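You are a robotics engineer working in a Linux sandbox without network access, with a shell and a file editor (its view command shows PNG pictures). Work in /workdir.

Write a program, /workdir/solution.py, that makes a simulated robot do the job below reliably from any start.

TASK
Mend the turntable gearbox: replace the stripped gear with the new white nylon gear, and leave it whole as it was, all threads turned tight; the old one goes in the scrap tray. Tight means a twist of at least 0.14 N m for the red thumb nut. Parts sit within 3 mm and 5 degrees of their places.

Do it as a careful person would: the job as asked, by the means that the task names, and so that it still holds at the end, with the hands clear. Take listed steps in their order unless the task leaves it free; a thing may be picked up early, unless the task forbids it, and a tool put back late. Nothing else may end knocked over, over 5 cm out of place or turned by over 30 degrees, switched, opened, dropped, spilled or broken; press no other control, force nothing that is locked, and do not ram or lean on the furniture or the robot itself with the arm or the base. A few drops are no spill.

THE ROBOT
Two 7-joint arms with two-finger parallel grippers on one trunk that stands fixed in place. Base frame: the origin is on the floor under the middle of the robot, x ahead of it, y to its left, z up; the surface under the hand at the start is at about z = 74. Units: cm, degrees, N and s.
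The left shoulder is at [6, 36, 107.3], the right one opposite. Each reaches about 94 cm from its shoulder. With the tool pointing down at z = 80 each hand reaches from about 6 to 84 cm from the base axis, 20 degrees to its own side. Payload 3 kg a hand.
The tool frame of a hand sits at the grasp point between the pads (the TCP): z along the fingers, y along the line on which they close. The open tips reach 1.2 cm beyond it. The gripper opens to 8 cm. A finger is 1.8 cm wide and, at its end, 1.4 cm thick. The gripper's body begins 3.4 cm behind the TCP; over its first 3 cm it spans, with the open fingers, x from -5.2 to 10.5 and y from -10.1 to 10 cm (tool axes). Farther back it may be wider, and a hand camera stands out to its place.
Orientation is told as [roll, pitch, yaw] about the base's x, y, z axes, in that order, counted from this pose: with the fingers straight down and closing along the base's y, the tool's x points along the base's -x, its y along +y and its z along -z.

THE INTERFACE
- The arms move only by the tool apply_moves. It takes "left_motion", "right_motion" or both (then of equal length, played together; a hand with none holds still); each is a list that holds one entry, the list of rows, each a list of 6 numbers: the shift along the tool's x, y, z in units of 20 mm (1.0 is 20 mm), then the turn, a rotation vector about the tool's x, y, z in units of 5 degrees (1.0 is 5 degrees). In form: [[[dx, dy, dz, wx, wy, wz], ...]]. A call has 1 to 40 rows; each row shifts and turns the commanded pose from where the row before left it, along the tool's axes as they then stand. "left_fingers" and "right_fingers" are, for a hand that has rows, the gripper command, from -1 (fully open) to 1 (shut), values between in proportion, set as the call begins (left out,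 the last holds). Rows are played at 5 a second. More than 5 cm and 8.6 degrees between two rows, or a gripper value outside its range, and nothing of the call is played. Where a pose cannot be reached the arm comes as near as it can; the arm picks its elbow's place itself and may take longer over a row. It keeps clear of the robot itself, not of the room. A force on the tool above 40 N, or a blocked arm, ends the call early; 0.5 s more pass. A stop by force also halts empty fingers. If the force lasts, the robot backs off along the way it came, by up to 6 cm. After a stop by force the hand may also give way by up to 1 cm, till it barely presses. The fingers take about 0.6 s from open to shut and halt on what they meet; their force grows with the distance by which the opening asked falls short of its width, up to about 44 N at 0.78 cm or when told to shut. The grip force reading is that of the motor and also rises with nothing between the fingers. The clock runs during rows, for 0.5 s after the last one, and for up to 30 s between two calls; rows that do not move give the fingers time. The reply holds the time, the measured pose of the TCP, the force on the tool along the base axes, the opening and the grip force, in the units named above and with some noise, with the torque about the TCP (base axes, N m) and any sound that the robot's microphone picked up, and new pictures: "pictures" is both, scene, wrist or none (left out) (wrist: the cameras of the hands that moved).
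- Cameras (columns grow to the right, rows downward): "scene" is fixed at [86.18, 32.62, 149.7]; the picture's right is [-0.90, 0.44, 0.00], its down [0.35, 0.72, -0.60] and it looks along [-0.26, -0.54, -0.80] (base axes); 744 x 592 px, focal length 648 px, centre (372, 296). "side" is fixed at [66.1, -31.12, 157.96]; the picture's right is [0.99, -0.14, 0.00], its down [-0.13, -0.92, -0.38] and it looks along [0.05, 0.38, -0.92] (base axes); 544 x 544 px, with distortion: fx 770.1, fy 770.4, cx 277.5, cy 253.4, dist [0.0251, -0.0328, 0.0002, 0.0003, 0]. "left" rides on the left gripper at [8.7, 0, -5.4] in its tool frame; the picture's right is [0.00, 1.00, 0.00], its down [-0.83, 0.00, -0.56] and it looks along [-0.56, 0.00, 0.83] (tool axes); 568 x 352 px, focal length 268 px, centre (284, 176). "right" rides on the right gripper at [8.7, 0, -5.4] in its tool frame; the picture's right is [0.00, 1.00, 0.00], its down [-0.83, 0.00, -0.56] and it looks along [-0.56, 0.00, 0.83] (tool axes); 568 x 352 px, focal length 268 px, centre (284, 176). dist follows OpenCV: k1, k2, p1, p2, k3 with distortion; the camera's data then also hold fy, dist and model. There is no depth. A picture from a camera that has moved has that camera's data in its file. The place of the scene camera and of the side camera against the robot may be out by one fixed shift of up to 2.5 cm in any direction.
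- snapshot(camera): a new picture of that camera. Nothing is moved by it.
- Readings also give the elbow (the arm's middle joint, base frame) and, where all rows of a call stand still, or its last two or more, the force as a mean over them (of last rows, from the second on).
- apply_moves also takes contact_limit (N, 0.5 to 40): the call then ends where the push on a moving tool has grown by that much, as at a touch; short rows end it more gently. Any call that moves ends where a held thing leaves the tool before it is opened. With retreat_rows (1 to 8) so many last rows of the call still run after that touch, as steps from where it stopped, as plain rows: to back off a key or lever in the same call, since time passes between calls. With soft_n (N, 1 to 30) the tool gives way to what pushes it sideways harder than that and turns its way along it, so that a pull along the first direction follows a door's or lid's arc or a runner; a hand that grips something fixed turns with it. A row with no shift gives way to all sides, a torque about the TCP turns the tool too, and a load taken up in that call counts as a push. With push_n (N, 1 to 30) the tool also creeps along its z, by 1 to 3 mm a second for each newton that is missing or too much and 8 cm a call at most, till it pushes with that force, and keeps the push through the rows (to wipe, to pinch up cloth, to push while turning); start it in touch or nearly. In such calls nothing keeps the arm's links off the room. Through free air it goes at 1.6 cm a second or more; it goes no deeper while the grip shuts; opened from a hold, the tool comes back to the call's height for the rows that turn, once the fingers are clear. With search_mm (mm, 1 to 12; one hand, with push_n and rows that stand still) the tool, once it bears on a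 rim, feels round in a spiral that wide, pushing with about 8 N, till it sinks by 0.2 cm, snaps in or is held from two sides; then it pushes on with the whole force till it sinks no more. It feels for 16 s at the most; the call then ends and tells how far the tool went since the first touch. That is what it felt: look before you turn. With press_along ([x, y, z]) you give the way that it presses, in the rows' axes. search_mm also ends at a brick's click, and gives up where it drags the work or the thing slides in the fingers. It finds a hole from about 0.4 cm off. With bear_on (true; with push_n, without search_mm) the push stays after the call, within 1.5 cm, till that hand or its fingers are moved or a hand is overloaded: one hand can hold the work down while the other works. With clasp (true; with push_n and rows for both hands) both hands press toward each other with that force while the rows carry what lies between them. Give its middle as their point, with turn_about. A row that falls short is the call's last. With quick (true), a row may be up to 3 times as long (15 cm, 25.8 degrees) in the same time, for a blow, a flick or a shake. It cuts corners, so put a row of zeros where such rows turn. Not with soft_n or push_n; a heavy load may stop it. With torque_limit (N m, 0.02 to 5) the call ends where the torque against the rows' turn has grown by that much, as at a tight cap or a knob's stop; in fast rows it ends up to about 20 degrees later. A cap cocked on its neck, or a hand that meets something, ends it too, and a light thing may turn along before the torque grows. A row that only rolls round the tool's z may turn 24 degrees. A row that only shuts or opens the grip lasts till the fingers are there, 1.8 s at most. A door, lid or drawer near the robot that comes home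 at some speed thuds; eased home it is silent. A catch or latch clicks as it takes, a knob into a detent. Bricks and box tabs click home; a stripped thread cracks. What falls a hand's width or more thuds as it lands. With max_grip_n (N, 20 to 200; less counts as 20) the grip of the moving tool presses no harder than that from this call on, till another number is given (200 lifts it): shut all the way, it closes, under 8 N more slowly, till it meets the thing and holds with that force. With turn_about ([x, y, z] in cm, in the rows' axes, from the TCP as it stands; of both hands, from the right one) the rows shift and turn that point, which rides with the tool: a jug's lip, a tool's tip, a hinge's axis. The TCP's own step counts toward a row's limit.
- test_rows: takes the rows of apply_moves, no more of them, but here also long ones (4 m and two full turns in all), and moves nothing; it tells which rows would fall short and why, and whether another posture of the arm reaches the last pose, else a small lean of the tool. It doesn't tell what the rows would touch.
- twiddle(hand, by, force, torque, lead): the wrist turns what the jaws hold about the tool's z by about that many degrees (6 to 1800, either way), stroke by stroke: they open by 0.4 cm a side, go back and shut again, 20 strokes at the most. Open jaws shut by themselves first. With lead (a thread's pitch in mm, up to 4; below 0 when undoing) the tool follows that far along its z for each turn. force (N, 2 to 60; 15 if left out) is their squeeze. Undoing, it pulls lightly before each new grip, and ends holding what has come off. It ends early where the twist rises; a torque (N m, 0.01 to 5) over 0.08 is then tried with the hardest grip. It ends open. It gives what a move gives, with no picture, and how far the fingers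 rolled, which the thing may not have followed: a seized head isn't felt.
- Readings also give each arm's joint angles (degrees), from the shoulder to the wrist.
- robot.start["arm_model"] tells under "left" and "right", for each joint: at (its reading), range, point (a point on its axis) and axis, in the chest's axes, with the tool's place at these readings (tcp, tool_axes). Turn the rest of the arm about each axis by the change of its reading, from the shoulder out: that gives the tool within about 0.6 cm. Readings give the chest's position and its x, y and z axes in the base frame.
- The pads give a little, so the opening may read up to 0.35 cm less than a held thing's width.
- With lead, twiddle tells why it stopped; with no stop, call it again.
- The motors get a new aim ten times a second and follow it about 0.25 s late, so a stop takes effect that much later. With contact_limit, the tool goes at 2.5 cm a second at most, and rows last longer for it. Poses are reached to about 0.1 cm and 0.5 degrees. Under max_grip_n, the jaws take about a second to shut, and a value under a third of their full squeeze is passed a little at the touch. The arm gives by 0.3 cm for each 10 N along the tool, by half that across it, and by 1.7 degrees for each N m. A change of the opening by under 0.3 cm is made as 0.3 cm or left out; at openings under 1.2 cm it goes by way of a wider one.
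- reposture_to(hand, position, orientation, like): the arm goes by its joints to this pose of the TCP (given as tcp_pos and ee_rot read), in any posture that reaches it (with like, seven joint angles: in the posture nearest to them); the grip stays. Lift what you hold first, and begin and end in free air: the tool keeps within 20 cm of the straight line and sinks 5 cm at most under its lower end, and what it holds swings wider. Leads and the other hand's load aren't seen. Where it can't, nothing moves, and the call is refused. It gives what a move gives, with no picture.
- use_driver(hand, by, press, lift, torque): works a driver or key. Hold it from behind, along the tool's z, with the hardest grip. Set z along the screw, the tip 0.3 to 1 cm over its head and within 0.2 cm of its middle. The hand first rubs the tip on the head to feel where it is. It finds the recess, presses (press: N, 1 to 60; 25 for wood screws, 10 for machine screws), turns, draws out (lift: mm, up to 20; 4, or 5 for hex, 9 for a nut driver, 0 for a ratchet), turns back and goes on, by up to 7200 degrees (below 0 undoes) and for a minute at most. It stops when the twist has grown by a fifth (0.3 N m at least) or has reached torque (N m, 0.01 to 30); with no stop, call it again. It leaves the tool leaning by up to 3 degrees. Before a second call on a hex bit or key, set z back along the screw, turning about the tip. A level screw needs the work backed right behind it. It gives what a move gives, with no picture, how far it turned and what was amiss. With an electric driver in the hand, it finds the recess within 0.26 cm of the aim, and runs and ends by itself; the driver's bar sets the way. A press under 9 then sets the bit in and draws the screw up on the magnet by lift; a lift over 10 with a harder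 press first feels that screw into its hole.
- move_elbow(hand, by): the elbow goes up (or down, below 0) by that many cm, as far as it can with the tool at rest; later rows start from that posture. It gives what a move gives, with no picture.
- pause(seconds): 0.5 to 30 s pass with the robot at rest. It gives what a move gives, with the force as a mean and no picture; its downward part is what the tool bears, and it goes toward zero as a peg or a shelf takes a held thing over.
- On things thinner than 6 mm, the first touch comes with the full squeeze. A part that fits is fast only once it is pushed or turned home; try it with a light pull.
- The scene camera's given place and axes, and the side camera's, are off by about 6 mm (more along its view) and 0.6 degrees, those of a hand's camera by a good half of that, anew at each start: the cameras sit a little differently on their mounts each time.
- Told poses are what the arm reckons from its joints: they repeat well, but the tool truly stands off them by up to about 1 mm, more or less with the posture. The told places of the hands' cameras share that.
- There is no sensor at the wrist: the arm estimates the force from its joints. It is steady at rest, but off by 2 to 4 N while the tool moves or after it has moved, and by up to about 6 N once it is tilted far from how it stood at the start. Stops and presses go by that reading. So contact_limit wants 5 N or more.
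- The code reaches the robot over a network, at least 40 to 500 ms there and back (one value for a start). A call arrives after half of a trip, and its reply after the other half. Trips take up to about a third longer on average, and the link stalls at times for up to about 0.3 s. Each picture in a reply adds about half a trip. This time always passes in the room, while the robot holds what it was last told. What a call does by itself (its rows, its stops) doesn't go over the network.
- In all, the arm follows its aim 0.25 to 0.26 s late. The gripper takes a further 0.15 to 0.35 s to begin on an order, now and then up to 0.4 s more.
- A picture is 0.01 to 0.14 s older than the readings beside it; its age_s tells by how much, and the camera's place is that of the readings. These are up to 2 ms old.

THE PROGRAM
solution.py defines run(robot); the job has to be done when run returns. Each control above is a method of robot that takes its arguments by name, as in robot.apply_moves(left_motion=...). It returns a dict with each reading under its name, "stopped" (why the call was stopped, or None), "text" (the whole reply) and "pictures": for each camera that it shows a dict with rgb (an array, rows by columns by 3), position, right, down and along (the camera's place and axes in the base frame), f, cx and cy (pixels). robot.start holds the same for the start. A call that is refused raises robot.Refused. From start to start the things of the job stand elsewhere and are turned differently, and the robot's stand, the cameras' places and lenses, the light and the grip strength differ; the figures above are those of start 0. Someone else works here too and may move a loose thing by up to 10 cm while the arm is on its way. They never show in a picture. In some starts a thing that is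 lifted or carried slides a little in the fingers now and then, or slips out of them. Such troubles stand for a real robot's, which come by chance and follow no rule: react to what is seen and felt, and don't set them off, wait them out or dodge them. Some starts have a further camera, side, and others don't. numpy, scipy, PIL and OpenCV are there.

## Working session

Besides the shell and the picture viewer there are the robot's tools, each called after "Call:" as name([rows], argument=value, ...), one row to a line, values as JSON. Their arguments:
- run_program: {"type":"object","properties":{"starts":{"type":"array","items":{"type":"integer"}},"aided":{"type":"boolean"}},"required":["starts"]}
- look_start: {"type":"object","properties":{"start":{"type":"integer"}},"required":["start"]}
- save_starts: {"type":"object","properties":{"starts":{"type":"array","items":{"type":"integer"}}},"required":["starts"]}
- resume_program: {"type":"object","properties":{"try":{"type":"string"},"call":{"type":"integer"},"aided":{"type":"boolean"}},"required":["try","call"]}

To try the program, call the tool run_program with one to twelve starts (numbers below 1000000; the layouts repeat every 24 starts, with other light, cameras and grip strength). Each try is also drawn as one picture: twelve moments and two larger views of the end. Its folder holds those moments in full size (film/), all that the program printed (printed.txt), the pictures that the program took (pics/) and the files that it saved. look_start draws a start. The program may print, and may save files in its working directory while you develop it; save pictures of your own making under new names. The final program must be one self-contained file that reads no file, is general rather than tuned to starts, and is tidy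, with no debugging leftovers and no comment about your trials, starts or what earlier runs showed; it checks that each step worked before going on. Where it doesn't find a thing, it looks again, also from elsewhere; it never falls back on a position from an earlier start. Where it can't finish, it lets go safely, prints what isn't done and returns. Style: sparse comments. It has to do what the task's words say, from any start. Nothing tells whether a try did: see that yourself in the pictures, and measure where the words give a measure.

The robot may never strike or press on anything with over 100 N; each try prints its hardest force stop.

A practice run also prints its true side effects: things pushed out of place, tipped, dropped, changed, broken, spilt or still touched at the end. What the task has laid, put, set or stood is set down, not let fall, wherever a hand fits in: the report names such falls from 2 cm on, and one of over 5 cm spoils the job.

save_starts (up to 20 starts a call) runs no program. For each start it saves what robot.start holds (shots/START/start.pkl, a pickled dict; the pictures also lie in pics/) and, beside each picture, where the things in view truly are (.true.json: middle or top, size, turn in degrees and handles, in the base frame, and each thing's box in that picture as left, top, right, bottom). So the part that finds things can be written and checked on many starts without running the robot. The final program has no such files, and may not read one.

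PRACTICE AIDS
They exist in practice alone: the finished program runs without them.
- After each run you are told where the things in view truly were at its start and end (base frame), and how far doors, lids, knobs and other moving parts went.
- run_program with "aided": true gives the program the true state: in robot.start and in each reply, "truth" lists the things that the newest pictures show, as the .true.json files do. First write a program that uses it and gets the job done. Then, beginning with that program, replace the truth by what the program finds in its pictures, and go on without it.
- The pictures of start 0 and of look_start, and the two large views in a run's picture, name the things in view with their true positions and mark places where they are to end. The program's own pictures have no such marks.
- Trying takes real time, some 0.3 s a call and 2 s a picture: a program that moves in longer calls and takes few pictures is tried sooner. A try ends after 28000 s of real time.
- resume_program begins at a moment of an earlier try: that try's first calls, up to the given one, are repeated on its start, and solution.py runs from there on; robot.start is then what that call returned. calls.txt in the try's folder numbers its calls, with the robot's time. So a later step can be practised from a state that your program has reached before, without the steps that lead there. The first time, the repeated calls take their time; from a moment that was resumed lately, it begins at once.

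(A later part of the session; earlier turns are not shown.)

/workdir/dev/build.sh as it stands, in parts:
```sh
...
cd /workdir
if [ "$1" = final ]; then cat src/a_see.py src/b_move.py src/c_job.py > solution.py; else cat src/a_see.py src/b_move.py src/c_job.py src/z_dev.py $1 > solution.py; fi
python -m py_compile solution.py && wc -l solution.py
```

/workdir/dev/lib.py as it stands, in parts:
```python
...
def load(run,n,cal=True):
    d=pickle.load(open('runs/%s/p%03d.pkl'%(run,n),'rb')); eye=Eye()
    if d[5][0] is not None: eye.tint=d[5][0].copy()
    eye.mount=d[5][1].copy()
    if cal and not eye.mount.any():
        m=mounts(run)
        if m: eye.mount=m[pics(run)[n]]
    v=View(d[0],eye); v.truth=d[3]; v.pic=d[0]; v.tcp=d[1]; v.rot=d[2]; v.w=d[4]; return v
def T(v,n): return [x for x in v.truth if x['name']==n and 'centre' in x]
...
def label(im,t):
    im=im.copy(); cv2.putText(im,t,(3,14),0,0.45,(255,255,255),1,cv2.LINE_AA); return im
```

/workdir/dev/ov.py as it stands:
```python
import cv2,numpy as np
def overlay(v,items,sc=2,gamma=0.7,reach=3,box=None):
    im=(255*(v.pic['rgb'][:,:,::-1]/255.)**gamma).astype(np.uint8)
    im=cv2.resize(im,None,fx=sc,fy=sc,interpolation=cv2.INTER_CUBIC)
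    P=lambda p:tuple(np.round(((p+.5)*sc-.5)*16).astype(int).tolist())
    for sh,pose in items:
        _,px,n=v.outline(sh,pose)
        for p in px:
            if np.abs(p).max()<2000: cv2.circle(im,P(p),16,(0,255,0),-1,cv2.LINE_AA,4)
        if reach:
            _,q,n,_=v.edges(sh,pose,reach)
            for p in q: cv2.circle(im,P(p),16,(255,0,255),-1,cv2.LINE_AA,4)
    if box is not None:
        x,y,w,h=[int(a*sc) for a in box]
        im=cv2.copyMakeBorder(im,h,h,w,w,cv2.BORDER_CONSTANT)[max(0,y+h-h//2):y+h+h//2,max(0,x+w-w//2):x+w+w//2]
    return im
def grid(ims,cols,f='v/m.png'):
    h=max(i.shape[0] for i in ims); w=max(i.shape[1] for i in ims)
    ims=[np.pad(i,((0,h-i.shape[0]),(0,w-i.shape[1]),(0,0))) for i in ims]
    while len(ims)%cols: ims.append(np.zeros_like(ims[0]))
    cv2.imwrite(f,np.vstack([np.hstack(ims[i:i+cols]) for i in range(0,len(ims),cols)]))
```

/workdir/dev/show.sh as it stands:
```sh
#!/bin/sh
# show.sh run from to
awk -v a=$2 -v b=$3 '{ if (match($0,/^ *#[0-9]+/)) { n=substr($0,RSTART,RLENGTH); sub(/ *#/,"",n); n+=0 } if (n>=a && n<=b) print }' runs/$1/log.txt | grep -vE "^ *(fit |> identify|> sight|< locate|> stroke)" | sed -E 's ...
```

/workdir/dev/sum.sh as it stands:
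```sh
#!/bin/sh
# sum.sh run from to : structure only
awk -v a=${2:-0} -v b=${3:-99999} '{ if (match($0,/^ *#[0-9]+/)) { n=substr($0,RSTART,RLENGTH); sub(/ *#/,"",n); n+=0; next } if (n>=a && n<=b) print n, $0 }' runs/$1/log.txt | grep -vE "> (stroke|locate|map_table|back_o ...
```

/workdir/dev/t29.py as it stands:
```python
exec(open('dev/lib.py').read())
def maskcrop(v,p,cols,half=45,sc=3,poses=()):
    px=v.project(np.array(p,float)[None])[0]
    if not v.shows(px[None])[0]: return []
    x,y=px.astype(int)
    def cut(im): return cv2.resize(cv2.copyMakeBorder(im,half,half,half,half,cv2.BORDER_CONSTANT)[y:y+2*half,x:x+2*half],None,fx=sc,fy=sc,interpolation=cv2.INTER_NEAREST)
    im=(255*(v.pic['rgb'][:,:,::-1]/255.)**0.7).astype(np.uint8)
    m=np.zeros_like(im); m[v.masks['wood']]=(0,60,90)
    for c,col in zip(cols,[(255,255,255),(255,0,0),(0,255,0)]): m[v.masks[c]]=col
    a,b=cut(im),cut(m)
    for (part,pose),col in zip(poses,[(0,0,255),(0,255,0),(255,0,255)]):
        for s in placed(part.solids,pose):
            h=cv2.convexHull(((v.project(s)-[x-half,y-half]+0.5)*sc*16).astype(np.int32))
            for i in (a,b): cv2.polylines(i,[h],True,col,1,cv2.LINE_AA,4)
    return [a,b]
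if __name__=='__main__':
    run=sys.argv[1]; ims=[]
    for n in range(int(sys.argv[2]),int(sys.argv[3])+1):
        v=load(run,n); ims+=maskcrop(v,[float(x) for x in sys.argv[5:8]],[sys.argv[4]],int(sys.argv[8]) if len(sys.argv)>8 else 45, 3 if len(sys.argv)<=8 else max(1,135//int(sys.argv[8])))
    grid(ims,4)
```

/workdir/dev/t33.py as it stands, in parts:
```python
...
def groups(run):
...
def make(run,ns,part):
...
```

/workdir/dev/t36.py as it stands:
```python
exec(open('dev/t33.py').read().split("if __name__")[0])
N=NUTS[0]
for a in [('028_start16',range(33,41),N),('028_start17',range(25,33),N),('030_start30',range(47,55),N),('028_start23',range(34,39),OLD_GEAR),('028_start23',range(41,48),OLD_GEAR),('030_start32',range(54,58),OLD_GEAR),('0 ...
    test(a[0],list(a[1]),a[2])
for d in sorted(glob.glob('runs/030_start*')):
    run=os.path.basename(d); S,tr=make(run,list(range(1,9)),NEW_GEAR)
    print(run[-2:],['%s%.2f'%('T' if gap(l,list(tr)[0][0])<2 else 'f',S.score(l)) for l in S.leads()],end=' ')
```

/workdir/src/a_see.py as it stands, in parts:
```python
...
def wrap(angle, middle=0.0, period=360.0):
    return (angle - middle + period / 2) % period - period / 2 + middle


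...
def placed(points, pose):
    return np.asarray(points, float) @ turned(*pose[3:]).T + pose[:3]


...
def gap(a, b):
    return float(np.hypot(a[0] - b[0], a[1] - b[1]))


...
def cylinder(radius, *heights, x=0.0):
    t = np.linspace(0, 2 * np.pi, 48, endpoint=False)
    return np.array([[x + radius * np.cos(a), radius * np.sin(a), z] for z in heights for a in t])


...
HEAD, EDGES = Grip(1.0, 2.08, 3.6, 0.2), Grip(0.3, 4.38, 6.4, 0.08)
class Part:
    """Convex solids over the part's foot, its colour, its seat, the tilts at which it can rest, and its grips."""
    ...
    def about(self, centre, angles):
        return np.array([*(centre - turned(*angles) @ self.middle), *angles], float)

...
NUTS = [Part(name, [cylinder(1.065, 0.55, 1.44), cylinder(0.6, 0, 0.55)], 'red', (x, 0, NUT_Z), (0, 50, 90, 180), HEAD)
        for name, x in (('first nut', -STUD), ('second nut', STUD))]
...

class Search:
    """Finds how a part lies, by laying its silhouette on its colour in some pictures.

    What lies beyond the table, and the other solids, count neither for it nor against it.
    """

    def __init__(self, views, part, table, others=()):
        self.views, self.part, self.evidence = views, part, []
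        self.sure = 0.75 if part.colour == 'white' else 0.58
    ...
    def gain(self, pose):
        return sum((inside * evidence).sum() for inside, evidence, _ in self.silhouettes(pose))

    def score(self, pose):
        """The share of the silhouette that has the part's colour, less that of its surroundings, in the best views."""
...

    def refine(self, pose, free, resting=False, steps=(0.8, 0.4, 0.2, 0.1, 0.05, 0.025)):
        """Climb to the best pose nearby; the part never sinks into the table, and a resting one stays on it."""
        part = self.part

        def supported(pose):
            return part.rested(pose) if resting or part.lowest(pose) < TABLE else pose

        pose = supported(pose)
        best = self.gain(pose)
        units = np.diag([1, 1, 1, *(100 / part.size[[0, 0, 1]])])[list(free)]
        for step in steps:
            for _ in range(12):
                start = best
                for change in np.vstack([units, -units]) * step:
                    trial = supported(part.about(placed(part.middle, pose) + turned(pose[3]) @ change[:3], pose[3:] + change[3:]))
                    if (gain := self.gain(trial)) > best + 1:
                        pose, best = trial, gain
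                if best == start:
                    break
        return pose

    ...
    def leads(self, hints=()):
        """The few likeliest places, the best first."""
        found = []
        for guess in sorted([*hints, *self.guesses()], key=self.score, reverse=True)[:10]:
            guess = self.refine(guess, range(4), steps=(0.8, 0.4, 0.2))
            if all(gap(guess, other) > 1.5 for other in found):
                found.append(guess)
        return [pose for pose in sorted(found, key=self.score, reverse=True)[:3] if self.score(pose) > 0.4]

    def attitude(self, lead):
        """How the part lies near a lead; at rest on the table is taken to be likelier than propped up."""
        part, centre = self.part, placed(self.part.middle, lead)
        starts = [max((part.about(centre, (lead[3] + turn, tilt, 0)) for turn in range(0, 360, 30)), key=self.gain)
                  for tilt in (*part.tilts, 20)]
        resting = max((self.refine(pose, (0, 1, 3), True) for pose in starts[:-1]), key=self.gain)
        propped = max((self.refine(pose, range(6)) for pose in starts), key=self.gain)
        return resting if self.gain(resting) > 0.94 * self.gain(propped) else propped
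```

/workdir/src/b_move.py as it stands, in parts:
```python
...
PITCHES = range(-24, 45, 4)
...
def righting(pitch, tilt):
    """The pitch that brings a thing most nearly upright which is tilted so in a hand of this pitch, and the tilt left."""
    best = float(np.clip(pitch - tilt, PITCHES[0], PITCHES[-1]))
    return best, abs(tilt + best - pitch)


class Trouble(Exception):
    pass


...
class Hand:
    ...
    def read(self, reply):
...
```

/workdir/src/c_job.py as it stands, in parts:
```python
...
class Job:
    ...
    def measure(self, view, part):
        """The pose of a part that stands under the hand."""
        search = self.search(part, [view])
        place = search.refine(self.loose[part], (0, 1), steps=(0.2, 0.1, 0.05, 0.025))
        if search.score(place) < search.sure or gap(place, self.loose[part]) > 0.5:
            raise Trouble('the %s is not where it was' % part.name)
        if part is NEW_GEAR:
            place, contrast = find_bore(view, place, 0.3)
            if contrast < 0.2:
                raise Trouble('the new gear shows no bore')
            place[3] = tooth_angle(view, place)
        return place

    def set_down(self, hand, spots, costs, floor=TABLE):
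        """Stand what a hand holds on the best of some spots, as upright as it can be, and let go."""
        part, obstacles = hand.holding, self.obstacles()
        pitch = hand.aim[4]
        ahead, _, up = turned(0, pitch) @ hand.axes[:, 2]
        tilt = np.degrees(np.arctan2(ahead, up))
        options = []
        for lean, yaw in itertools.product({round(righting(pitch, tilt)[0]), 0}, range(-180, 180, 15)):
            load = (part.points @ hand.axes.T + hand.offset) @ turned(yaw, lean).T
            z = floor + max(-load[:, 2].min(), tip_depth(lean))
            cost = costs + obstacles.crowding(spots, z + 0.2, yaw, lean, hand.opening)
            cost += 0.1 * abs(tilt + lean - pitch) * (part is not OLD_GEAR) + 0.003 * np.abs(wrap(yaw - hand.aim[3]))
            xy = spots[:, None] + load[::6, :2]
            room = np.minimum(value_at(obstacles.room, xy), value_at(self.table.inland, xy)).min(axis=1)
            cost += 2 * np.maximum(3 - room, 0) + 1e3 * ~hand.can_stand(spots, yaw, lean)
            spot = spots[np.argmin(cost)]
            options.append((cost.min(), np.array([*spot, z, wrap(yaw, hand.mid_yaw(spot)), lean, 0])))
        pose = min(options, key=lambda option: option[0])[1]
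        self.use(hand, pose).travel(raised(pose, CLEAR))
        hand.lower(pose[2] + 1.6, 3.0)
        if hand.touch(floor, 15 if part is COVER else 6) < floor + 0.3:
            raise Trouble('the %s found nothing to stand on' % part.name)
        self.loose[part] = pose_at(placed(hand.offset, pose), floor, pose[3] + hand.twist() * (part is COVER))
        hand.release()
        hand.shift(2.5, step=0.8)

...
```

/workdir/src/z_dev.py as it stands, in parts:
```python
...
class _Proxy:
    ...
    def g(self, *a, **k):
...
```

```bash
cd /workdir; python - <<'E'
exec(open('dev/lib.py').read())
ims=[(255*(load('032_start15',n).pic['rgb'][:,:,::-1]/255.)**0.7).astype(np.uint8) for n in (49,50,51,52)]
grid(ims,2)
E
dev/sum.sh 032_start12 500 900 | grep -E "< examine|> pick|TROUBLE" | cut -c1-110; grep -n "HELD thumb" runs/032_start12/log.txt | cut -c1-20 | tr '\n' ' '; dev/show.sh 032_start12 383 393 110 | grep "^#" | grep -v PIC
```

```text
502 TROUBLE start_nut the first nut slipped out of the left hand
527 < examine [ 65.36 -6.69 75.44 121.1 180. 0. ] centre [65.36 -6.69 74.72]
527 > pick right first nut
562 < examine [ 63.73 -14.35 75.06 85.91 90. 0. ] centre [ 63.79 -13.63 75.06]
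562 > pick left first nut
600 < examine [ 63.35 -14.13 75.44 155.95 180. 0. ] centre [ 63.35 -14.13 74.72]
600 > pick left first nut
637 < examine [ 63.45 -14.31 75.44 110.89 180. 0. ] centre [ 63.45 -14.31 74.72]
637 > pick left first nut
675 < examine [ 63.43 -14.45 75.44 185.07 180. 0. ] centre [ 63.43 -14.45 74.72]
675 > pick right first nut
714 < examine [ 63.89 -15.58 75.06 83.47 90. 0. ] centre [ 63.97 -14.87 75.06]
714 > pick right first nut
754 < examine [ 64.85 -13.91 74. 26.47 0. 0. ] centre [ 64.85 -13.91 74.72]
761 > pick left first nut
776 TROUBLE pick the left hand missed the first nut
790 < examine [ 64.35 -12.88 75.06 346.61 90. 0. ] centre [ 65.05 -13.05 75.06]
790 > pick right first nut
827 < examine [ 65.17 -13.35 75.06 221.56 90. 0. ] centre [ 64.63 -13.83 75.06]
827 > pick left first nut
869 < examine [ 62.94 -14.69 74.46 42.24 50. 0. ] centre [ 63.35 -14.32 74.93]
869 > pick right first nut
198:      #181 PIC 3 295:      #262 PIC 4 658:        #544 PIC 699:        #581 PIC 740:        #618 PIC 782:        #656 PIC 826:        #696 PIC 870:        #736 PIC 962:        #809 PIC 1007:        #850 PI 1047:        #886 PI 1104:    #932 PIC 16 1222:    #1026 PIC 1 #384 752 r [63.03, 13.6, 86.46] [0.1, 0.2, 133.9] F -0.4 0.3 0.4 w 8.0 0.0 fingers=-1.00 
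#387 758 r [57.38, 13.67, 86.49] [0.0, 0.3, 43.7] F 0.3 0.5 0.5 w 8.0 0.0 fingers=-1.00 
#390 763 r [57.45, 18.89, 86.41] [-0.3, 0.0, -39.6] F 0.5 1.7 -0.1 w 8.0 0.1 fingers=-1.00 
#393 772 r [72.65, 6.41, 85.88] [0.2, 0.2, 114.3] F -1.7 0.3 1.2 w 8.0 0.1 
```

View /workdir/v/m.png

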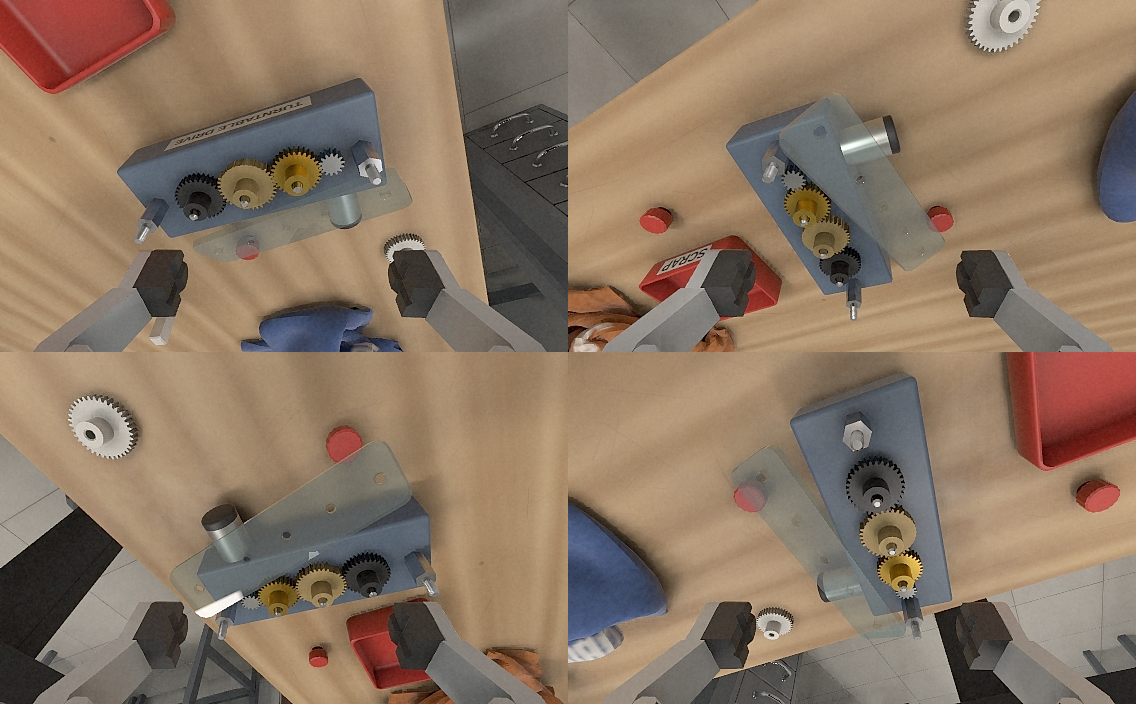

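```bash
cd /workdir; dev/show.sh 032_start12 562 622 120 | grep -vE "^score|PIC [0-9]+ [a-z]+ *$|fingers=-1.00|^[<>] (find|examine|bring)" | awk '!/^#/ || /HELD|STOP|fingers|PIC/ || NR%1==0' | cut -c1-105 | head -62
```

```text
approach left 18 1.74 [ 63.81 -13.35 75.66 -94.09 -12. 0. ]
approach right 18 2.47 [ 63.81 -13.35 75.75 85.91 24. 0. ]
> pick left first nut
approach left 18 1.74 [ 63.81 -13.35 75.66 -94.09 -12. 0. ]
#563 1108 r [48.06, -39.38, 98.0] [-0.1, 0.0, 20.0] F -1.3 -0.3 0.4 w 8.0 0.0 
#564 1114 l [63.84, -13.38, 85.64] [0.1, -0.1, -94.1] F -0.4 0.6 0.7 w 8.0 0.0 
#565 1116 l [63.85, -13.4, 85.62] [0.4, -12.2, -94.0] F 0.4 -2.1 0.8 w 3.56 0.1 fingers=0.10 
#566 1120 l [63.82, -13.4, 77.88] [0.4, -12.2, -94.0] F 0.0 -0.3 2.1 w 3.56 0.1 contact_limit=10.00 
#569 1123 l [63.89, -13.46, 75.99] [0.4, -12.2, -94.0] F 0.4 -1.9 0.1 w 3.56 0.0 contact_limit=10.00 
#570 1124 l [63.86, -13.45, 75.71] [0.4, -12.2, -94.0] F -0.5 -1.7 -0.4 w 3.56 0.1 
#571 1126 l [63.81, -13.42, 75.66] [0.0, -12.0, -93.9] F 0.8 -1.5 1.6 w 3.56 0.1 
#572 1127 l [63.83, -13.33, 75.68] [0.0, -12.0, -93.9] F -0.1 -1.1 0.8 w 3.56 0.0 
#573 1128 l [63.83, -13.33, 75.68] [0.0, -12.0, -94.4] F -0.1 -0.4 0.0 w 2.22 37.8 max_grip_n=40.00 finge
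#574 1130 l [63.82, -13.33, 77.18] [0.0, -12.0, -94.4] F 0.7 -1.3 -1.0 w 2.22 37.0 
> set_down left arr arr
#575 1132 l [63.81, -13.37, 85.48] [0.0, -12.0, -94.4] F 0.5 -0.8 -2.0 w 2.22 37.2 
#576 1134 l [63.83, -13.28, 85.5] [-0.2, 0.2, -94.2] F 0.1 -0.1 -0.2 w 2.22 37.0 
#577 1136 l [63.85, -13.3, 85.47] [0.1, -0.1, 165.2] F 0.7 -1.2 1.2 w 2.22 37.1 
#578 1139 l [63.82, -13.38, 85.53] [0.2, 44.0, 165.0] F 0.9 -1.0 0.3 w 2.22 36.6 
#579 1143 l [63.82, -13.31, 77.19] [0.2, 44.0, 165.0] F 1.4 -0.4 1.8 w 2.22 36.4 contact_limit=10.00 
#581 PIC 110 left HELD thumb [-0.21 -0.03 -0.35] tilt 132 nut(64.2, -13.4, 77.1, -31.0, 132)
#582 1149 l [63.73, -13.35, 75.49] [0.2, 43.9, 165.0] F 1.2 -1.5 1.3 w 2.22 36.9 contact_limit=6.00 STOP 
#583 1151 l [63.73, -13.35, 75.49] [0.2, 43.9, 165.0] F 1.3 -1.9 2.0 w 2.22 37.4 contact_limit=6.00 STOP 
#584 1152 l [63.72, -13.35, 75.49] [0.2, 43.9, 165.0] F 0.2 -1.5 1.3 w 3.62 0.1 fingers=0.10 
#585 1154 l [63.77, -13.31, 77.92] [0.2, 43.9, 165.0] F 0.6 1.4 -0.5 w 3.62 0.0 
#586 1156 l [63.76, -13.27, 85.42] [0.2, 43.9, 165.0] F 0.5 -1.7 -1.4 w 3.62 0.0 
#587 1158 l [63.74, -13.26, 85.42] [0.1, 0.0, 165.1] F 0.3 -0.7 1.2 w 3.62 0.1 
#588 1166 l [48.03, 34.05, 98.01] [-0.1, 0.0, -20.1] F 1.6 -2.2 -0.2 w 3.62 0.1 
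#591 PIC 111 right nut(63.4, -14.1, 74.8, -19.0, 180)
approach left 18 4.94 [ 63.35 -14.13 75.75 -24.05 -24. 0. ]
approach right 18 4.97 [ 63.35 -14.13 75.75 -16.55 -24. 0. ]
> pick left first nut
approach left 18 4.94 [ 63.35 -14.13 75.75 -24.05 -24. 0. ]
#601 1197 r [48.07, -40.08, 98.06] [-0.1, 0.0, 19.8] F -0.8 -0.3 -0.8 w 8.0 0.0 
#602 1204 l [63.4, -14.17, 85.47] [0.1, 0.0, -23.9] F -0.7 0.3 0.7 w 3.62 0.2 
#603 1205 l [63.39, -14.1, 85.53] [0.1, -24.0, -24.2] F 0.4 -0.7 -0.8 w 3.62 0.0 fingers=0.10 
#604 1209 l [63.48, -14.12, 77.95] [0.2, -23.9, -24.2] F 1.0 0.0 2.1 w 3.62 0.0 contact_limit=10.00 
#607 1212 l [63.47, -14.15, 76.08] [0.2, -23.9, -24.2] F -0.1 0.5 2.0 w 3.62 0.1 contact_limit=10.00 
#608 1213 l [63.47, -14.17, 75.78] [0.1, -23.9, -24.2] F 0.6 0.3 2.6 w 3.62 0.0 
#609 1215 l [63.37, -14.14, 75.76] [0.1, -23.9, -24.2] F 0.5 -1.1 1.4 w 3.62 0.1 
#610 1216 l [63.37, -14.14, 75.76] [0.1, -23.9, -24.2] F 0.5 -1.1 1.4 w 2.04 37.0 max_grip_n=40.00 finger
#611 1217 l [63.35, -14.11, 77.29] [0.1, -23.9, -24.2] F 1.1 -0.2 -1.3 w 2.04 36.8 
> set_down left arr arr
#612 1220 l [63.37, -14.09, 85.56] [0.1, -23.9, -24.2] F -0.3 -1.7 -0.9 w 2.04 36.4 
#613 1221 l [63.36, -14.14, 85.48] [0.0, -0.1, -23.8] F 0.8 -1.6 1.1 w 2.04 37.0 
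#614 1222 l [63.37, -14.15, 85.52] [-0.1, -0.2, -29.6] F 0.1 -0.8 -0.6 w 2.04 37.0 
#615 1224 l [63.41, -14.08, 85.45] [0.1, -24.0, -29.6] F 0.5 -2.2 -0.5 w 2.04 37.0 
#616 1228 l [63.49, -14.14, 77.32] [0.0, -23.9, -29.6] F 0.7 -0.9 1.3 w 2.04 36.9 contact_limit=10.00 
#618 PIC 116 left HELD thumb [-0.33 -0.03 -0.85] tilt 180 nut(63.5, -14.2, 76.4, -24.0, 180)
#619 1234 l [63.46, -14.19, 75.77] [0.0, -23.9, -29.7] F 1.5 0.0 1.4 w 2.04 37.1 contact_limit=6.00 STOP 
#620 1236 l [63.45, -14.2, 75.77] [0.0, -23.9, -29.7] F 0.6 0.1 1.2 w 2.04 36.8 contact_limit=6.00 STOP 5
#621 1237 l [63.45, -14.2, 75.77] [0.0, -23.9, -29.7] F 0.6 0.1 0.7 w 3.63 0.0 fingers=0.10 
#622 1239 l [63.47, -14.12, 78.18] [0.0, -23.9, -29.7] F 1.2 0.0 -0.5 w 3.63 0.1 
```

```bash
cd /workdir; cat > dev/t37.py <<'E'
exec(open('dev/t33.py').read().split("if __name__")[0]); exec(open('dev/t29.py').read().split("if __name__")[0].split('\n',1)[1])
run='032_start12'; ims=[]
for name,lead,ns in groups(run):
    if name!='first nut' or ns[0]<95: continue
    S,tr=make(run,ns,NUTS[0]); L=S.leads([lead])
    t=[x for n in ns for x in T(load(run,n),'red thumb nut') if gap(x['centre'],lead)<4]
    if not t: continue
    t=t[0]; L=[l for l in L if gap(l,t['centre'])<2]
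    p=S.attitude(L[0]); print(ns[0],t['centre'],t['yaw'],t['tilt'],placed(NUTS[0].middle,p),p[3:],'%.2f'%S.score(p))
    if t['tilt']==90 or p[4]==0:
        ims+=[label(maskcrop(v,t['centre'],['red'],22,5,[(NUTS[0],p)])[0],str(ns[0])) for v in S.views]
grid(ims[:24],4)
E
python dev/t37.py
```

```text
105 [63.8, -13.3, 75.1] 31.0 90 [ 63.79 -13.63  75.06] [85.91 90.    0.  ] 0.83
111 [63.4, -14.1, 74.8] -19.0 180 [ 63.35 -14.13  74.72] [155.95 180.     0.  ] 0.81
117 [63.5, -14.2, 74.8] -24.0 180 [ 63.45 -14.31  74.72] [110.89 180.     0.  ] 0.82
123 [63.4, -14.4, 74.8] 14.0 180 [ 63.43 -14.45  74.72] [185.07 180.     0.  ] 0.81
129 [63.9, -14.6, 75.1] -119.0 90 [ 63.95 -14.87  75.06] [77.09 90.    0.  ] 0.88
135 [64.9, -13.7, 75.1] 150.0 90 [ 64.85 -13.91  74.72] [26.47  0.    0.  ] 0.85
143 [65.4, -13.0, 75.1] 128.0 90 [ 65.05 -13.05  75.06] [346.61  90.     0.  ] 0.87
149 [64.6, -13.8, 75.1] 128.0 90 [ 64.63 -13.83  75.06] [221.56  90.     0.  ] 0.91
155 [63.4, -14.2, 75.0] -152.0 53 [ 63.35 -14.32  74.93] [42.24 50.    0.  ] 0.96
161 [64.1, -13.7, 74.8] 125.0 0 [ 64.09 -13.76  74.72] [143.65   0.     0.  ] 0.82
```

View /workdir/v/m.png

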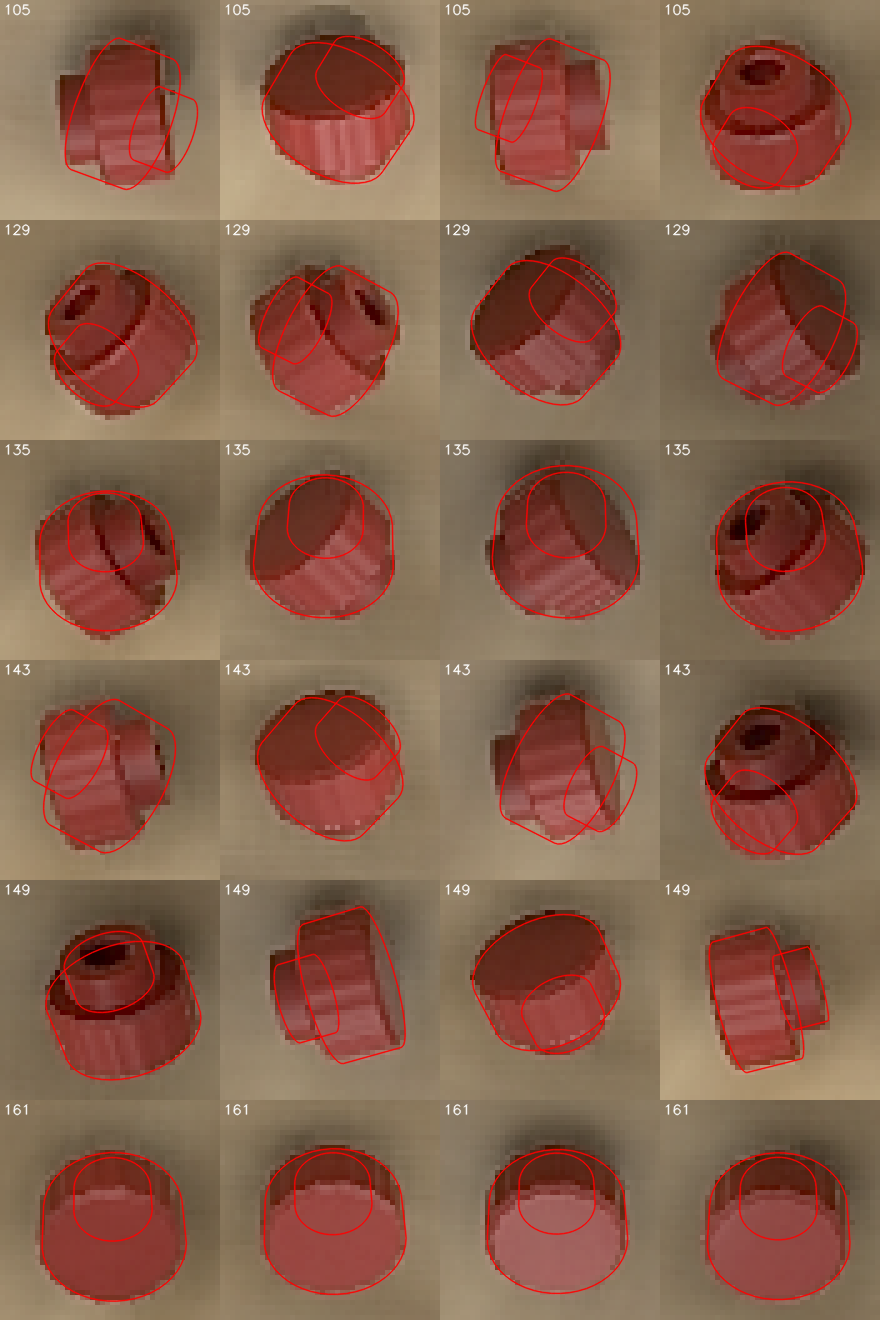

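```bash
cd /workdir; cat > dev/t38.py <<'E'
exec(open('dev/t33.py').read().split("if __name__")[0])
run='032_start12'; cases=[]
for name,lead,ns in groups(run):
    if name!='first nut' or ns[0]<95: continue
    S,tr=make(run,ns,NUTS[0]); L=S.leads([lead])
    t=[x for n in ns for x in T(load(run,n),'red thumb nut') if gap(x['centre'],lead)<4]
    if not t: continue
    t=t[0]; cases.append((S,t,[l for l in L if gap(l,t['centre'])<2][0]))
def mk(R,h,r,s): return Part('n',[cylinder(R,s,s+h),cylinder(r,0,s)],'red',(0,0,0),(0,50,90,180),HEAD)
best=[]
for S,t,l in cases:
    part=S.part; c=np.array(t['centre'])
    tl={0:0,53:50,90:90,180:180}[t['tilt']]
    ps=[S.refine(part.about(c,(y,tl,0)),(0,1,3),True) for y in range(0,360,30)]
    ps.sort(key=S.gain,reverse=True); best.append(ps[0]); print(t['tilt'],t['yaw'],[(int(p[3]%360),int(S.gain(p))) for p in ps[:12:2]])
def total(d):
    part=mk(*d); g=0
    for (S,t,l),p in zip(cases,best):
        S.part=part; g+=S.gain(S.refine(part.about(placed(NUTS[0].middle,p),p[3:]),(0,1,3),True,(0.1,0.05,0.025)))
    return g
d=np.array([1.065,0.89,0.6,0.55]); g=total(d); print(d,g)
for step in (0.06,0.03,0.03):
    for i in range(4):
        for s in (1,-1):
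            while (g2:=total(d+s*step*np.eye(4)[i]))>g: d=d+s*step*np.eye(4)[i]; g=g2
    print(d,g)
E
python dev/t38.py
```

```text
90 31.0 [(307, 1822), (307, 1819), (307, 1818), (304, 1818), (307, 1817), (152, 1654)]
180 -19.0 [(20, 2044), (200, 2044), (262, 2042), (142, 2040), (322, 2040), (343, 2040)]
180 -24.0 [(144, 2046), (335, 2044), (20, 2043), (201, 2042), (86, 2039), (266, 2039)]
180 14.0 [(79, 1997), (147, 1994), (28, 1993), (208, 1992), (178, 1991), (58, 1987)]
90 -119.0 [(332, 2044), (332, 2042), (335, 2039), (75, 1960), (239, 1951), (231, 1936)]
90 150.0 [(241, 2390), (244, 2385), (241, 2384), (243, 2381), (243, 2380), (245, 2365)]
90 128.0 [(224, 2156), (223, 2152), (223, 2151), (218, 2147), (215, 2139), (353, 2005)]
90 128.0 [(221, 2180), (219, 2176), (220, 2175), (223, 2165), (224, 2162), (348, 1965)]
53 -152.0 [(45, 2328), (46, 2327), (41, 2326), (41, 2325), (25, 2234), (211, 2009)]
0 125.0 [(338, 2146), (68, 2146), (191, 2146), (164, 2146), (313, 2145), (127, 2143)]
[1.06 0.89 0.6  0.55] 21157.2
[1.06 0.95 0.66 0.55] 21285.1
[1.03 0.98 0.66 0.55] 21413.2
[1.03 0.98 0.66 0.55] 21413.2
```

```bash
cd /workdir; python - <<'E'
s=open('src/a_see.py').read()
old=s[s.index("        part, centre = self.part, placed(self.part.middle, lead)"):]
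new='''        centre = placed(self.part.middle, lead)
        starts = [self.part.about(centre, (lead[3] + turn, tilt, 0))
                  for tilt in self.part.tilts for turn in (range(0, 360, 45) if tilt % 180 else [0])]
        resting = max((self.refine(pose, (0, 1, 3), True) for pose in starts), key=self.gain)
        rough = sorted((self.refine(pose, range(5), steps=(0.8, 0.4)) for pose in starts), key=self.gain)
        propped = max((self.refine(pose, range(6)) for pose in rough[-4:]), key=self.gain)
        return resting if self.gain(resting) > 0.94 * self.gain(propped) else propped
'''
s=s.replace(old,new)
open('src/a_see.py','w').write(s)
s=open('src/b_move.py').read()
old=s[s.index("    best = float(np.clip(pitch - tilt"):s.index("class Trouble")]
new='''    leans = np.arange(PITCHES[0], PITCHES[-1] + 1)
    left = np.abs(wrap(tilt + leans - pitch))
    return leans[np.argmin(left)], left.min()


'''
s=s.replace(old,new)
open('src/b_move.py','w').write(s)
s=open('src/c_job.py').read()
s=s.replace("{round(righting(pitch, tilt)[0]), 0}","{righting(pitch, tilt)[0], 0}")
s=s.replace("0.1 * abs(tilt + lean - pitch) * (part","0.1 * abs(wrap(tilt + lean - pitch)) * (part")
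open('src/c_job.py','w').write(s)
E
python dev/t37.py; python dev/t36.py | head -10; python dev/t33.py 032_start15 032_start18 032_start14 | grep -v "new gear.*T0.9[0-9] d0.[01].* t0/0"
```

```text
105 [63.8, -13.3, 75.1] 31.0 90 [ 63.69 -13.3   75.06] [305.56  90.     0.  ] 0.90
111 [63.4, -14.1, 74.8] -19.0 180 [ 63.35 -14.13  74.72] [155.95 180.     0.  ] 0.81
117 [63.5, -14.2, 74.8] -24.0 180 [ 63.45 -14.31  74.72] [110.89 180.     0.  ] 0.82
123 [63.4, -14.4, 74.8] 14.0 180 [ 63.43 -14.45  74.72] [185.07 180.     0.  ] 0.81
129 [63.9, -14.6, 75.1] -119.0 90 [ 63.95 -14.87  75.06] [76.43 90.    0.  ] 0.88
135 [64.9, -13.7, 75.1] 150.0 90 [ 64.93 -13.75  75.06] [241.68  90.     0.  ] 0.94
143 [65.4, -13.0, 75.1] 128.0 90 [ 65.37 -12.99  75.07] [223.86  90.     0.  ] 0.89
149 [64.6, -13.8, 75.1] 128.0 90 [ 64.63 -13.79  75.06] [221.94  90.     0.  ] 0.91
155 [63.4, -14.2, 75.0] -152.0 53 [ 63.35 -14.32  74.93] [46.67 50.    0.  ] 0.96
161 [64.1, -13.7, 74.8] 125.0 0 [ 64.09 -13.76  74.72] [143.65   0.     0.  ] 0.82
8_start16 33 first nut 2s seen T0.96 d0.07 t90/90
8_start17 25 first nut 4s seen T0.90 d0.31 t50/0 | T0.87 d0.27 t50/0
0_start30 47 first nut 4s seen T0.91 d0.25 t50/0 | T0.93 d0.13 t89/90
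8_start23 34 stripped gear 2s seen T0.88 d0.08 t130/130
8_start23 41 stripped gear 2s seen T0.97 d0.08 t130/130
0_start32 54 stripped gear 1s seen T0.95 d0.10 t0/0
8_start19 32 cover 1s seen T0.97 d0.12 t8/9
8_start21 32 cover 1s seen T0.90 d0.28 t0/0
1_start32 161 cover 1s seen T0.96 d0.38 t27/27
1_start32 136 cover 0s seen T0.96 d0.10 t27/27
2_start15 26 first nut 1s seen T0.86 d0.12 t0/0
2_start15 33 second nut 1s seen T0.90 d0.14 t0/0
2_start15 49 cover 1s seen T0.89 d0.11 t18/18
2_start15 53 cover 1s seen T0.89 d0.04 t17/18
2_start15 57 cover 0s seen T0.89 d0.08 t17/18
2_start15 61 cover 1s seen T0.88 d0.10 t17/18
2_start15 65 cover 1s seen T0.89 d0.11 t17/18
2_start18 26 first nut 1s seen T0.89 d0.14 t0/0
2_start18 33 second nut 2s seen T0.86 d0.13 t0/0 | T0.50 d0.09 t0/0
2_start18 53 stripped gear 2s seen T0.83 d0.07 t130/130
2_start18 57 stripped gear 1s seen T0.90 d0.08 t130/130
2_start18 61 stripped gear 1s seen T0.90 d0.08 t130/130
2_start18 67 stripped gear 1s seen T0.83 d0.27 t125/130
2_start18 85 first nut 1s seen T0.87 d0.16 t0/0
2_start18 96 second nut 1s seen T0.87 d0.15 t0/0
2_start14 26 first nut 1s seen T0.89 d0.10 t0/0
2_start14 33 second nut 1s seen T0.88 d0.13 t0/0
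2_start14 62 stripped gear 1s seen T0.71 d0.45 t0/0
2_start14 80 first nut 2s seen T0.86 d0.09 t0/0 | T0.46 d0.21 t0/0
2_start14 91 second nut 1s seen T0.85 d0.13 t0/0
```

```bash
cd /workdir; python - <<'E'
s=open('src/a_see.py').read()
old=s[s.index("        centre = placed(self.part.middle, lead)"):]
new='''        starts = [self.part.about(placed(self.part.middle, lead), (lead[3] + turn, tilt, 0))
                  for tilt in self.part.tilts for turn in (range(0, 360, 30) if tilt % 180 else [0])]

        def best(shifts, turns, resting):
            rough = sorted((self.refine(pose, shifts, resting, STEPS[:4]) for pose in starts), key=self.gain)
            return max((self.refine(pose, shifts + turns, resting, STEPS[1:]) for pose in rough[-5:]), key=self.gain)

        resting, propped = best((0, 1), (3,), True), best((0, 1, 2), (3, 4, 5), False)
        return resting if self.gain(resting) > 0.94 * self.gain(propped) else propped
'''
s=s.replace(old,new)
s=s.replace("resting=False, steps=(0.8, 0.4, 0.2, 0.1, 0.05, 0.025)):","resting=False, steps=STEPS):")
s=s.replace("steps=(0.8, 0.4, 0.2))","steps=STEPS[:3])")
s=s.replace("class Search:","STEPS = (0.8, 0.4, 0.2, 0.1, 0.05, 0.025)\n\n\nclass Search:")
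open('src/a_see.py','w').write(s)
s=open('src/c_job.py').read()
s=s.replace("steps=(0.2, 0.1, 0.05, 0.025))","steps=STEPS[2:])")
open('src/c_job.py','w').write(s)
E
python dev/t37.py | cut -c1-90; python dev/t36.py | head -10; python dev/t33.py 032_start15 032_start18 032_start14 032_start12 032_start21 031_start20| grep -vE "(new gear|nut).*T0.[89][0-9] d0.[012].* t0/0" | cut -c1-70
```

```text
105 [63.8, -13.3, 75.1] 31.0 90 [ 63.7  -13.33  75.06] [303.47  90.     0.  ] 0.91
111 [63.4, -14.1, 74.8] -19.0 180 [ 63.35 -14.13  74.72] [155.95 180.     0.  ] 0.81
117 [63.5, -14.2, 74.8] -24.0 180 [ 63.46 -14.32  74.72] [148.45 180.     0.  ] 0.82
123 [63.4, -14.4, 74.8] 14.0 180 [ 63.44 -14.46  74.72] [169.82 180.     0.  ] 0.82
129 [63.9, -14.6, 75.1] -119.0 90 [ 63.82 -14.65  75.06] [-27.  90.   0.] 0.89
135 [64.9, -13.7, 75.1] 150.0 90 [ 64.93 -13.73  75.06] [245.34  90.     0.  ] 0.93
143 [65.4, -13.0, 75.1] 128.0 90 [ 65.35 -12.97  75.06] [223.08  90.     0.  ] 0.90
149 [64.6, -13.8, 75.1] 128.0 90 [ 64.63 -13.8   75.06] [222.08  90.     0.  ] 0.91
155 [63.4, -14.2, 75.0] -152.0 53 [ 63.36 -14.3   74.93] [45.76 50.    0.  ] 0.95
161 [64.1, -13.7, 74.8] 125.0 0 [ 64.07 -13.76  74.72] [168.3   0.    0. ] 0.82
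8_start16 33 first nut 2s seen T0.96 d0.06 t90/90
8_start17 25 first nut 4s seen T0.91 d0.42 t50/0 | T0.88 d0.21 t50/0
0_start30 47 first nut 4s seen T0.91 d0.25 t50/0 | T0.93 d0.13 t90/90
8_start23 34 stripped gear 2s seen T0.88 d0.07 t130/130
8_start23 41 stripped gear 2s seen T0.97 d0.07 t130/130
0_start32 54 stripped gear 1s seen T0.95 d0.14 t0/0
8_start19 32 cover 1s seen T0.97 d0.12 t8/9
8_start21 32 cover 1s seen T0.91 d0.21 t0/0
1_start32 161 cover 1s seen T0.96 d0.38 t27/27
1_start32 136 cover 0s seen T0.96 d0.10 t27/27
2_start15 49 cover 1s seen T0.89 d0.13 t17/18
2_start15 53 cover 1s seen T0.89 d0.04 t17/18
2_start15 57 cover 0s seen T0.89 d0.08 t17/18
2_start15 61 cover 1s seen T0.88 d0.10 t17/18
2_start15 65 cover 1s seen T0.89 d0.11 t17/18
2_start18 53 stripped gear 2s seen T0.82 d0.06 t130/130
2_start18 57 stripped gear 1s seen T0.90 d0.10 t129/130
2_start18 61 stripped gear 1s seen T0.91 d0.08 t130/130
2_start18 67 stripped gear 1s seen T0.83 d0.28 t125/130
2_start14 62 stripped gear 1s seen T0.74 d0.28 t0/0
2_start12 65 stripped gear 2s seen T0.70 d0.21 t1/0
2_start12 105 first nut 2s seen T0.91 d0.11 t90/90
2_start12 111 first nut 1s seen T0.81 d0.10 t180/180
2_start12 117 first nut 1s seen T0.82 d0.15 t179/180
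2_start12 123 first nut 1s seen T0.82 d0.11 t180/180
2_start12 129 first nut 2s seen T0.89 d0.09 t90/90
2_start12 135 first nut 2s seen T0.93 d0.06 t89/90
2_start12 143 first nut 2s seen T0.90 d0.06 t90/90
2_start12 149 first nut 2s seen T0.91 d0.04 t89/90
2_start12 155 first nut 2s seen T0.95 d0.13 t50/53
2_start21 53 stripped gear 1s seen T0.81 d0.18 t3/0
1_start20 17 new gear 4s seen T0.98 d0.60 t1/0 | f0.64(75,19,79) | f0.
1_start20 61 cover 1s seen 
1_start20 65 cover 0s seen 
1_start20 69 cover 1s seen T0.82 d0.13 t0/0
1_start20 74 cover 1s seen T0.47 d0.89 t2/0
1_start20 78 cover 0s seen 
1_start20 82 cover 0s seen 
1_start20 94 cover 1s seen T0.85 d0.21 t1/0
1_start20 114 stripped gear 1s seen T0.84 d0.27 t2/0
1_start20 141 cover 0s seen T0.86 d0.03 t0/0
1_start20 153 cover 1s seen T0.86 d0.08 t0/0
```

```bash
cd /workdir; cat > dev/t39.py <<'E'
exec(open('dev/t33.py').read().split("if __name__")[0])
cases=[]
for run in ['031_start0','031_start20','031_start32','032_start12','032_start14','032_start15','032_start18','032_start21']:
  for name,lead,ns in groups(run):
    if 'nut' not in name: continue
    t=[x for n in ns for x in T(load(run,n),'red thumb nut') if gap(x['centre'],lead)<3 and x['centre'][2]<76]
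    if not t: continue
    S,tr=make(run,ns,NUTS[0]); cases.append((S,t[0]))
def mk(*solids): return Part('n',solids,'red',(0,0,0),(0,50,90,180),HEAD)
models={'old':mk(cylinder(1.065,0.55,1.44),cylinder(0.6,0,0.55)),'fit':mk(cylinder(1.03,0.55,1.53),cylinder(0.66,0,0.55)),'b':mk(cylinder(1.03,0.6,1.56),cylinder(0.65,0,0.6)),'c':mk(cylinder(1.05,0.55,1.5),cylinder(0.65,0,0.55))}
for k,part in models.items():
    out={0:[],50:[],90:[],180:[]}
    for S,t in cases:
        S.part=part; c=np.array(t['centre']); g={}
        for tl in part.tilts:
            rough=sorted((S.refine(part.about(c,(y,tl,0)),(0,1),True,STEPS[1:4]) for y in (range(0,360,30) if tl%180 else [0])),key=S.gain)
            g[tl]=max(S.gain(S.refine(p,(0,1,3),True,STEPS[2:])) for p in rough[-2:])
        tl=min(g,key=lambda x:abs(x-t['tilt'])); o=max((x for x in g if x!=tl),key=g.get)
        out[tl].append('%d'%(100*g[o]/g[tl])+'abcd'[part.tilts.index(o)])
    print(k,{a:' '.join(b) for a,b in out.items()})
E
python dev/t39.py
```

```text
old {0: '97c 95c 97c 95c 93c 93c 97c 96c 96c 94c 96c 98c 94c 94c 94c 94c 95c 96c 93c 95c 97c 96c 97c 92c 91c 93c 92c', 50: '94a', 90: '87a 94a 95a 90a 89a', 180: '89b 90b 91b'}
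fit {0: '97c 98c 98c 99c 96c 95c 97c 98c 97c 96c 97c 98c 95c 95c 97c 96c 98c 97c 95c 97c 98c 98c 98c 94c 96c 94c 95c', 50: '92c', 90: '91a 96a 95a 93a 90a', 180: '85b 85b 87b'}
b {0: '97c 98c 98c 100c 96c 96c 98c 98c 97c 97c 98c 97c 96c 96c 98c 96c 98c 97c 95c 97c 99c 98c 98c 95c 97c 94c 97c', 50: '92a', 90: '91a 97a 96a 94a 91a', 180: '85b 85b 87c'}
c {0: '97c 98c 98c 98c 95c 95c 97c 97c 96c 96c 96c 98c 95c 95c 96c 96c 97c 97c 94c 97c 98c 97c 97c 94c 94c 95c 94c', 50: '92a', 90: '88a 94a 94a 91a 89a', 180: '86b 87b 88b'}
```

```bash
cd /workdir; sed -n 392,395p runs/032_start12/calls.txt | cut -c1-250; grep -n "startswith" src/z_dev.py | cut -c1-200; grep -h "fell short" runs/0[23]*/log.txt | sort | uniq -c; python - <<'E'
import pickle,numpy as np
s=pickle.load(open('shots/12/start.pkl','rb'))
m=s['arm_model']['right']; 
for k in m: print(k,np.round(m[k],1).tolist())
E
```

```text
392 764.7 s snapshot
393 772.3 s apply_moves
394 774.0 s apply_moves
395 778.9 s apply_moves
33:    ex = [l for l in rep['text'].split('\n') if not l.startswith(('left', 'right', 'chest', 'time', 'stops so far'))]
      2     TROUBLE locate the right hand fell short of its aim
      1     TROUBLE sight the right hand fell short of its aim
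      1   TROUBLE locate the left hand fell short of its aim
      1   TROUBLE pick the left hand fell short of its aim
      6   TROUBLE set_down the left hand fell short of its aim
      4   TROUBLE set_down the right hand fell short of its aim
at [13.6, 15.0, 5.1, 101.0, -1.5, 64.1, 19.2]
range [[-164.0, 164.0], [-99.0, 99.0], [-164.0, 164.0], [6.0, 174.0], [-164.0, 164.0], [-33.0, 179.0], [-209.0, 119.0]]
point [[6.0, -36.0, 0.0], [6.0, -36.0, 0.0], [14.0, -34.1, 30.5], [21.5, -31.5, 28.4], [57.6, -19.2, 19.0], [57.6, -19.2, 19.0], [65.9, -16.3, 8.3]]
axis [[0.0, 0.0, 1.0], [-0.2, 1.0, 0.0], [0.3, 0.1, 1.0], [-0.3, 0.9, 0.0], [0.8, 0.3, -0.4], [-0.3, 0.9, 0.0], [0.0, 0.0, -1.0]]Traceback (most recent call last):
  File "<stdin>", line 4, in <module>
    return _wrapfunc(a, 'round', decimals=decimals, out=out)
    return _wrapit(obj, method, *args, **kwds)
    result = getattr(arr, method)(*args, **kwds)
numpy._core._exceptions._UFuncOutputCastingError: Cannot cast ufunc 'multiply' output from dtype('float64') to dtype('bool') with casting rule 'same_kind'
```

```bash
cd /workdir; cat > solution.py <<'E'
def run(robot):
    s=robot.start
    print(s['text'][:1100])
    r=robot.test_rows(right_motion=[[[-0.3,0.0,0,0,0,0]]*2]); print(r['text'][:300])
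E
```

```text
(no output)
```

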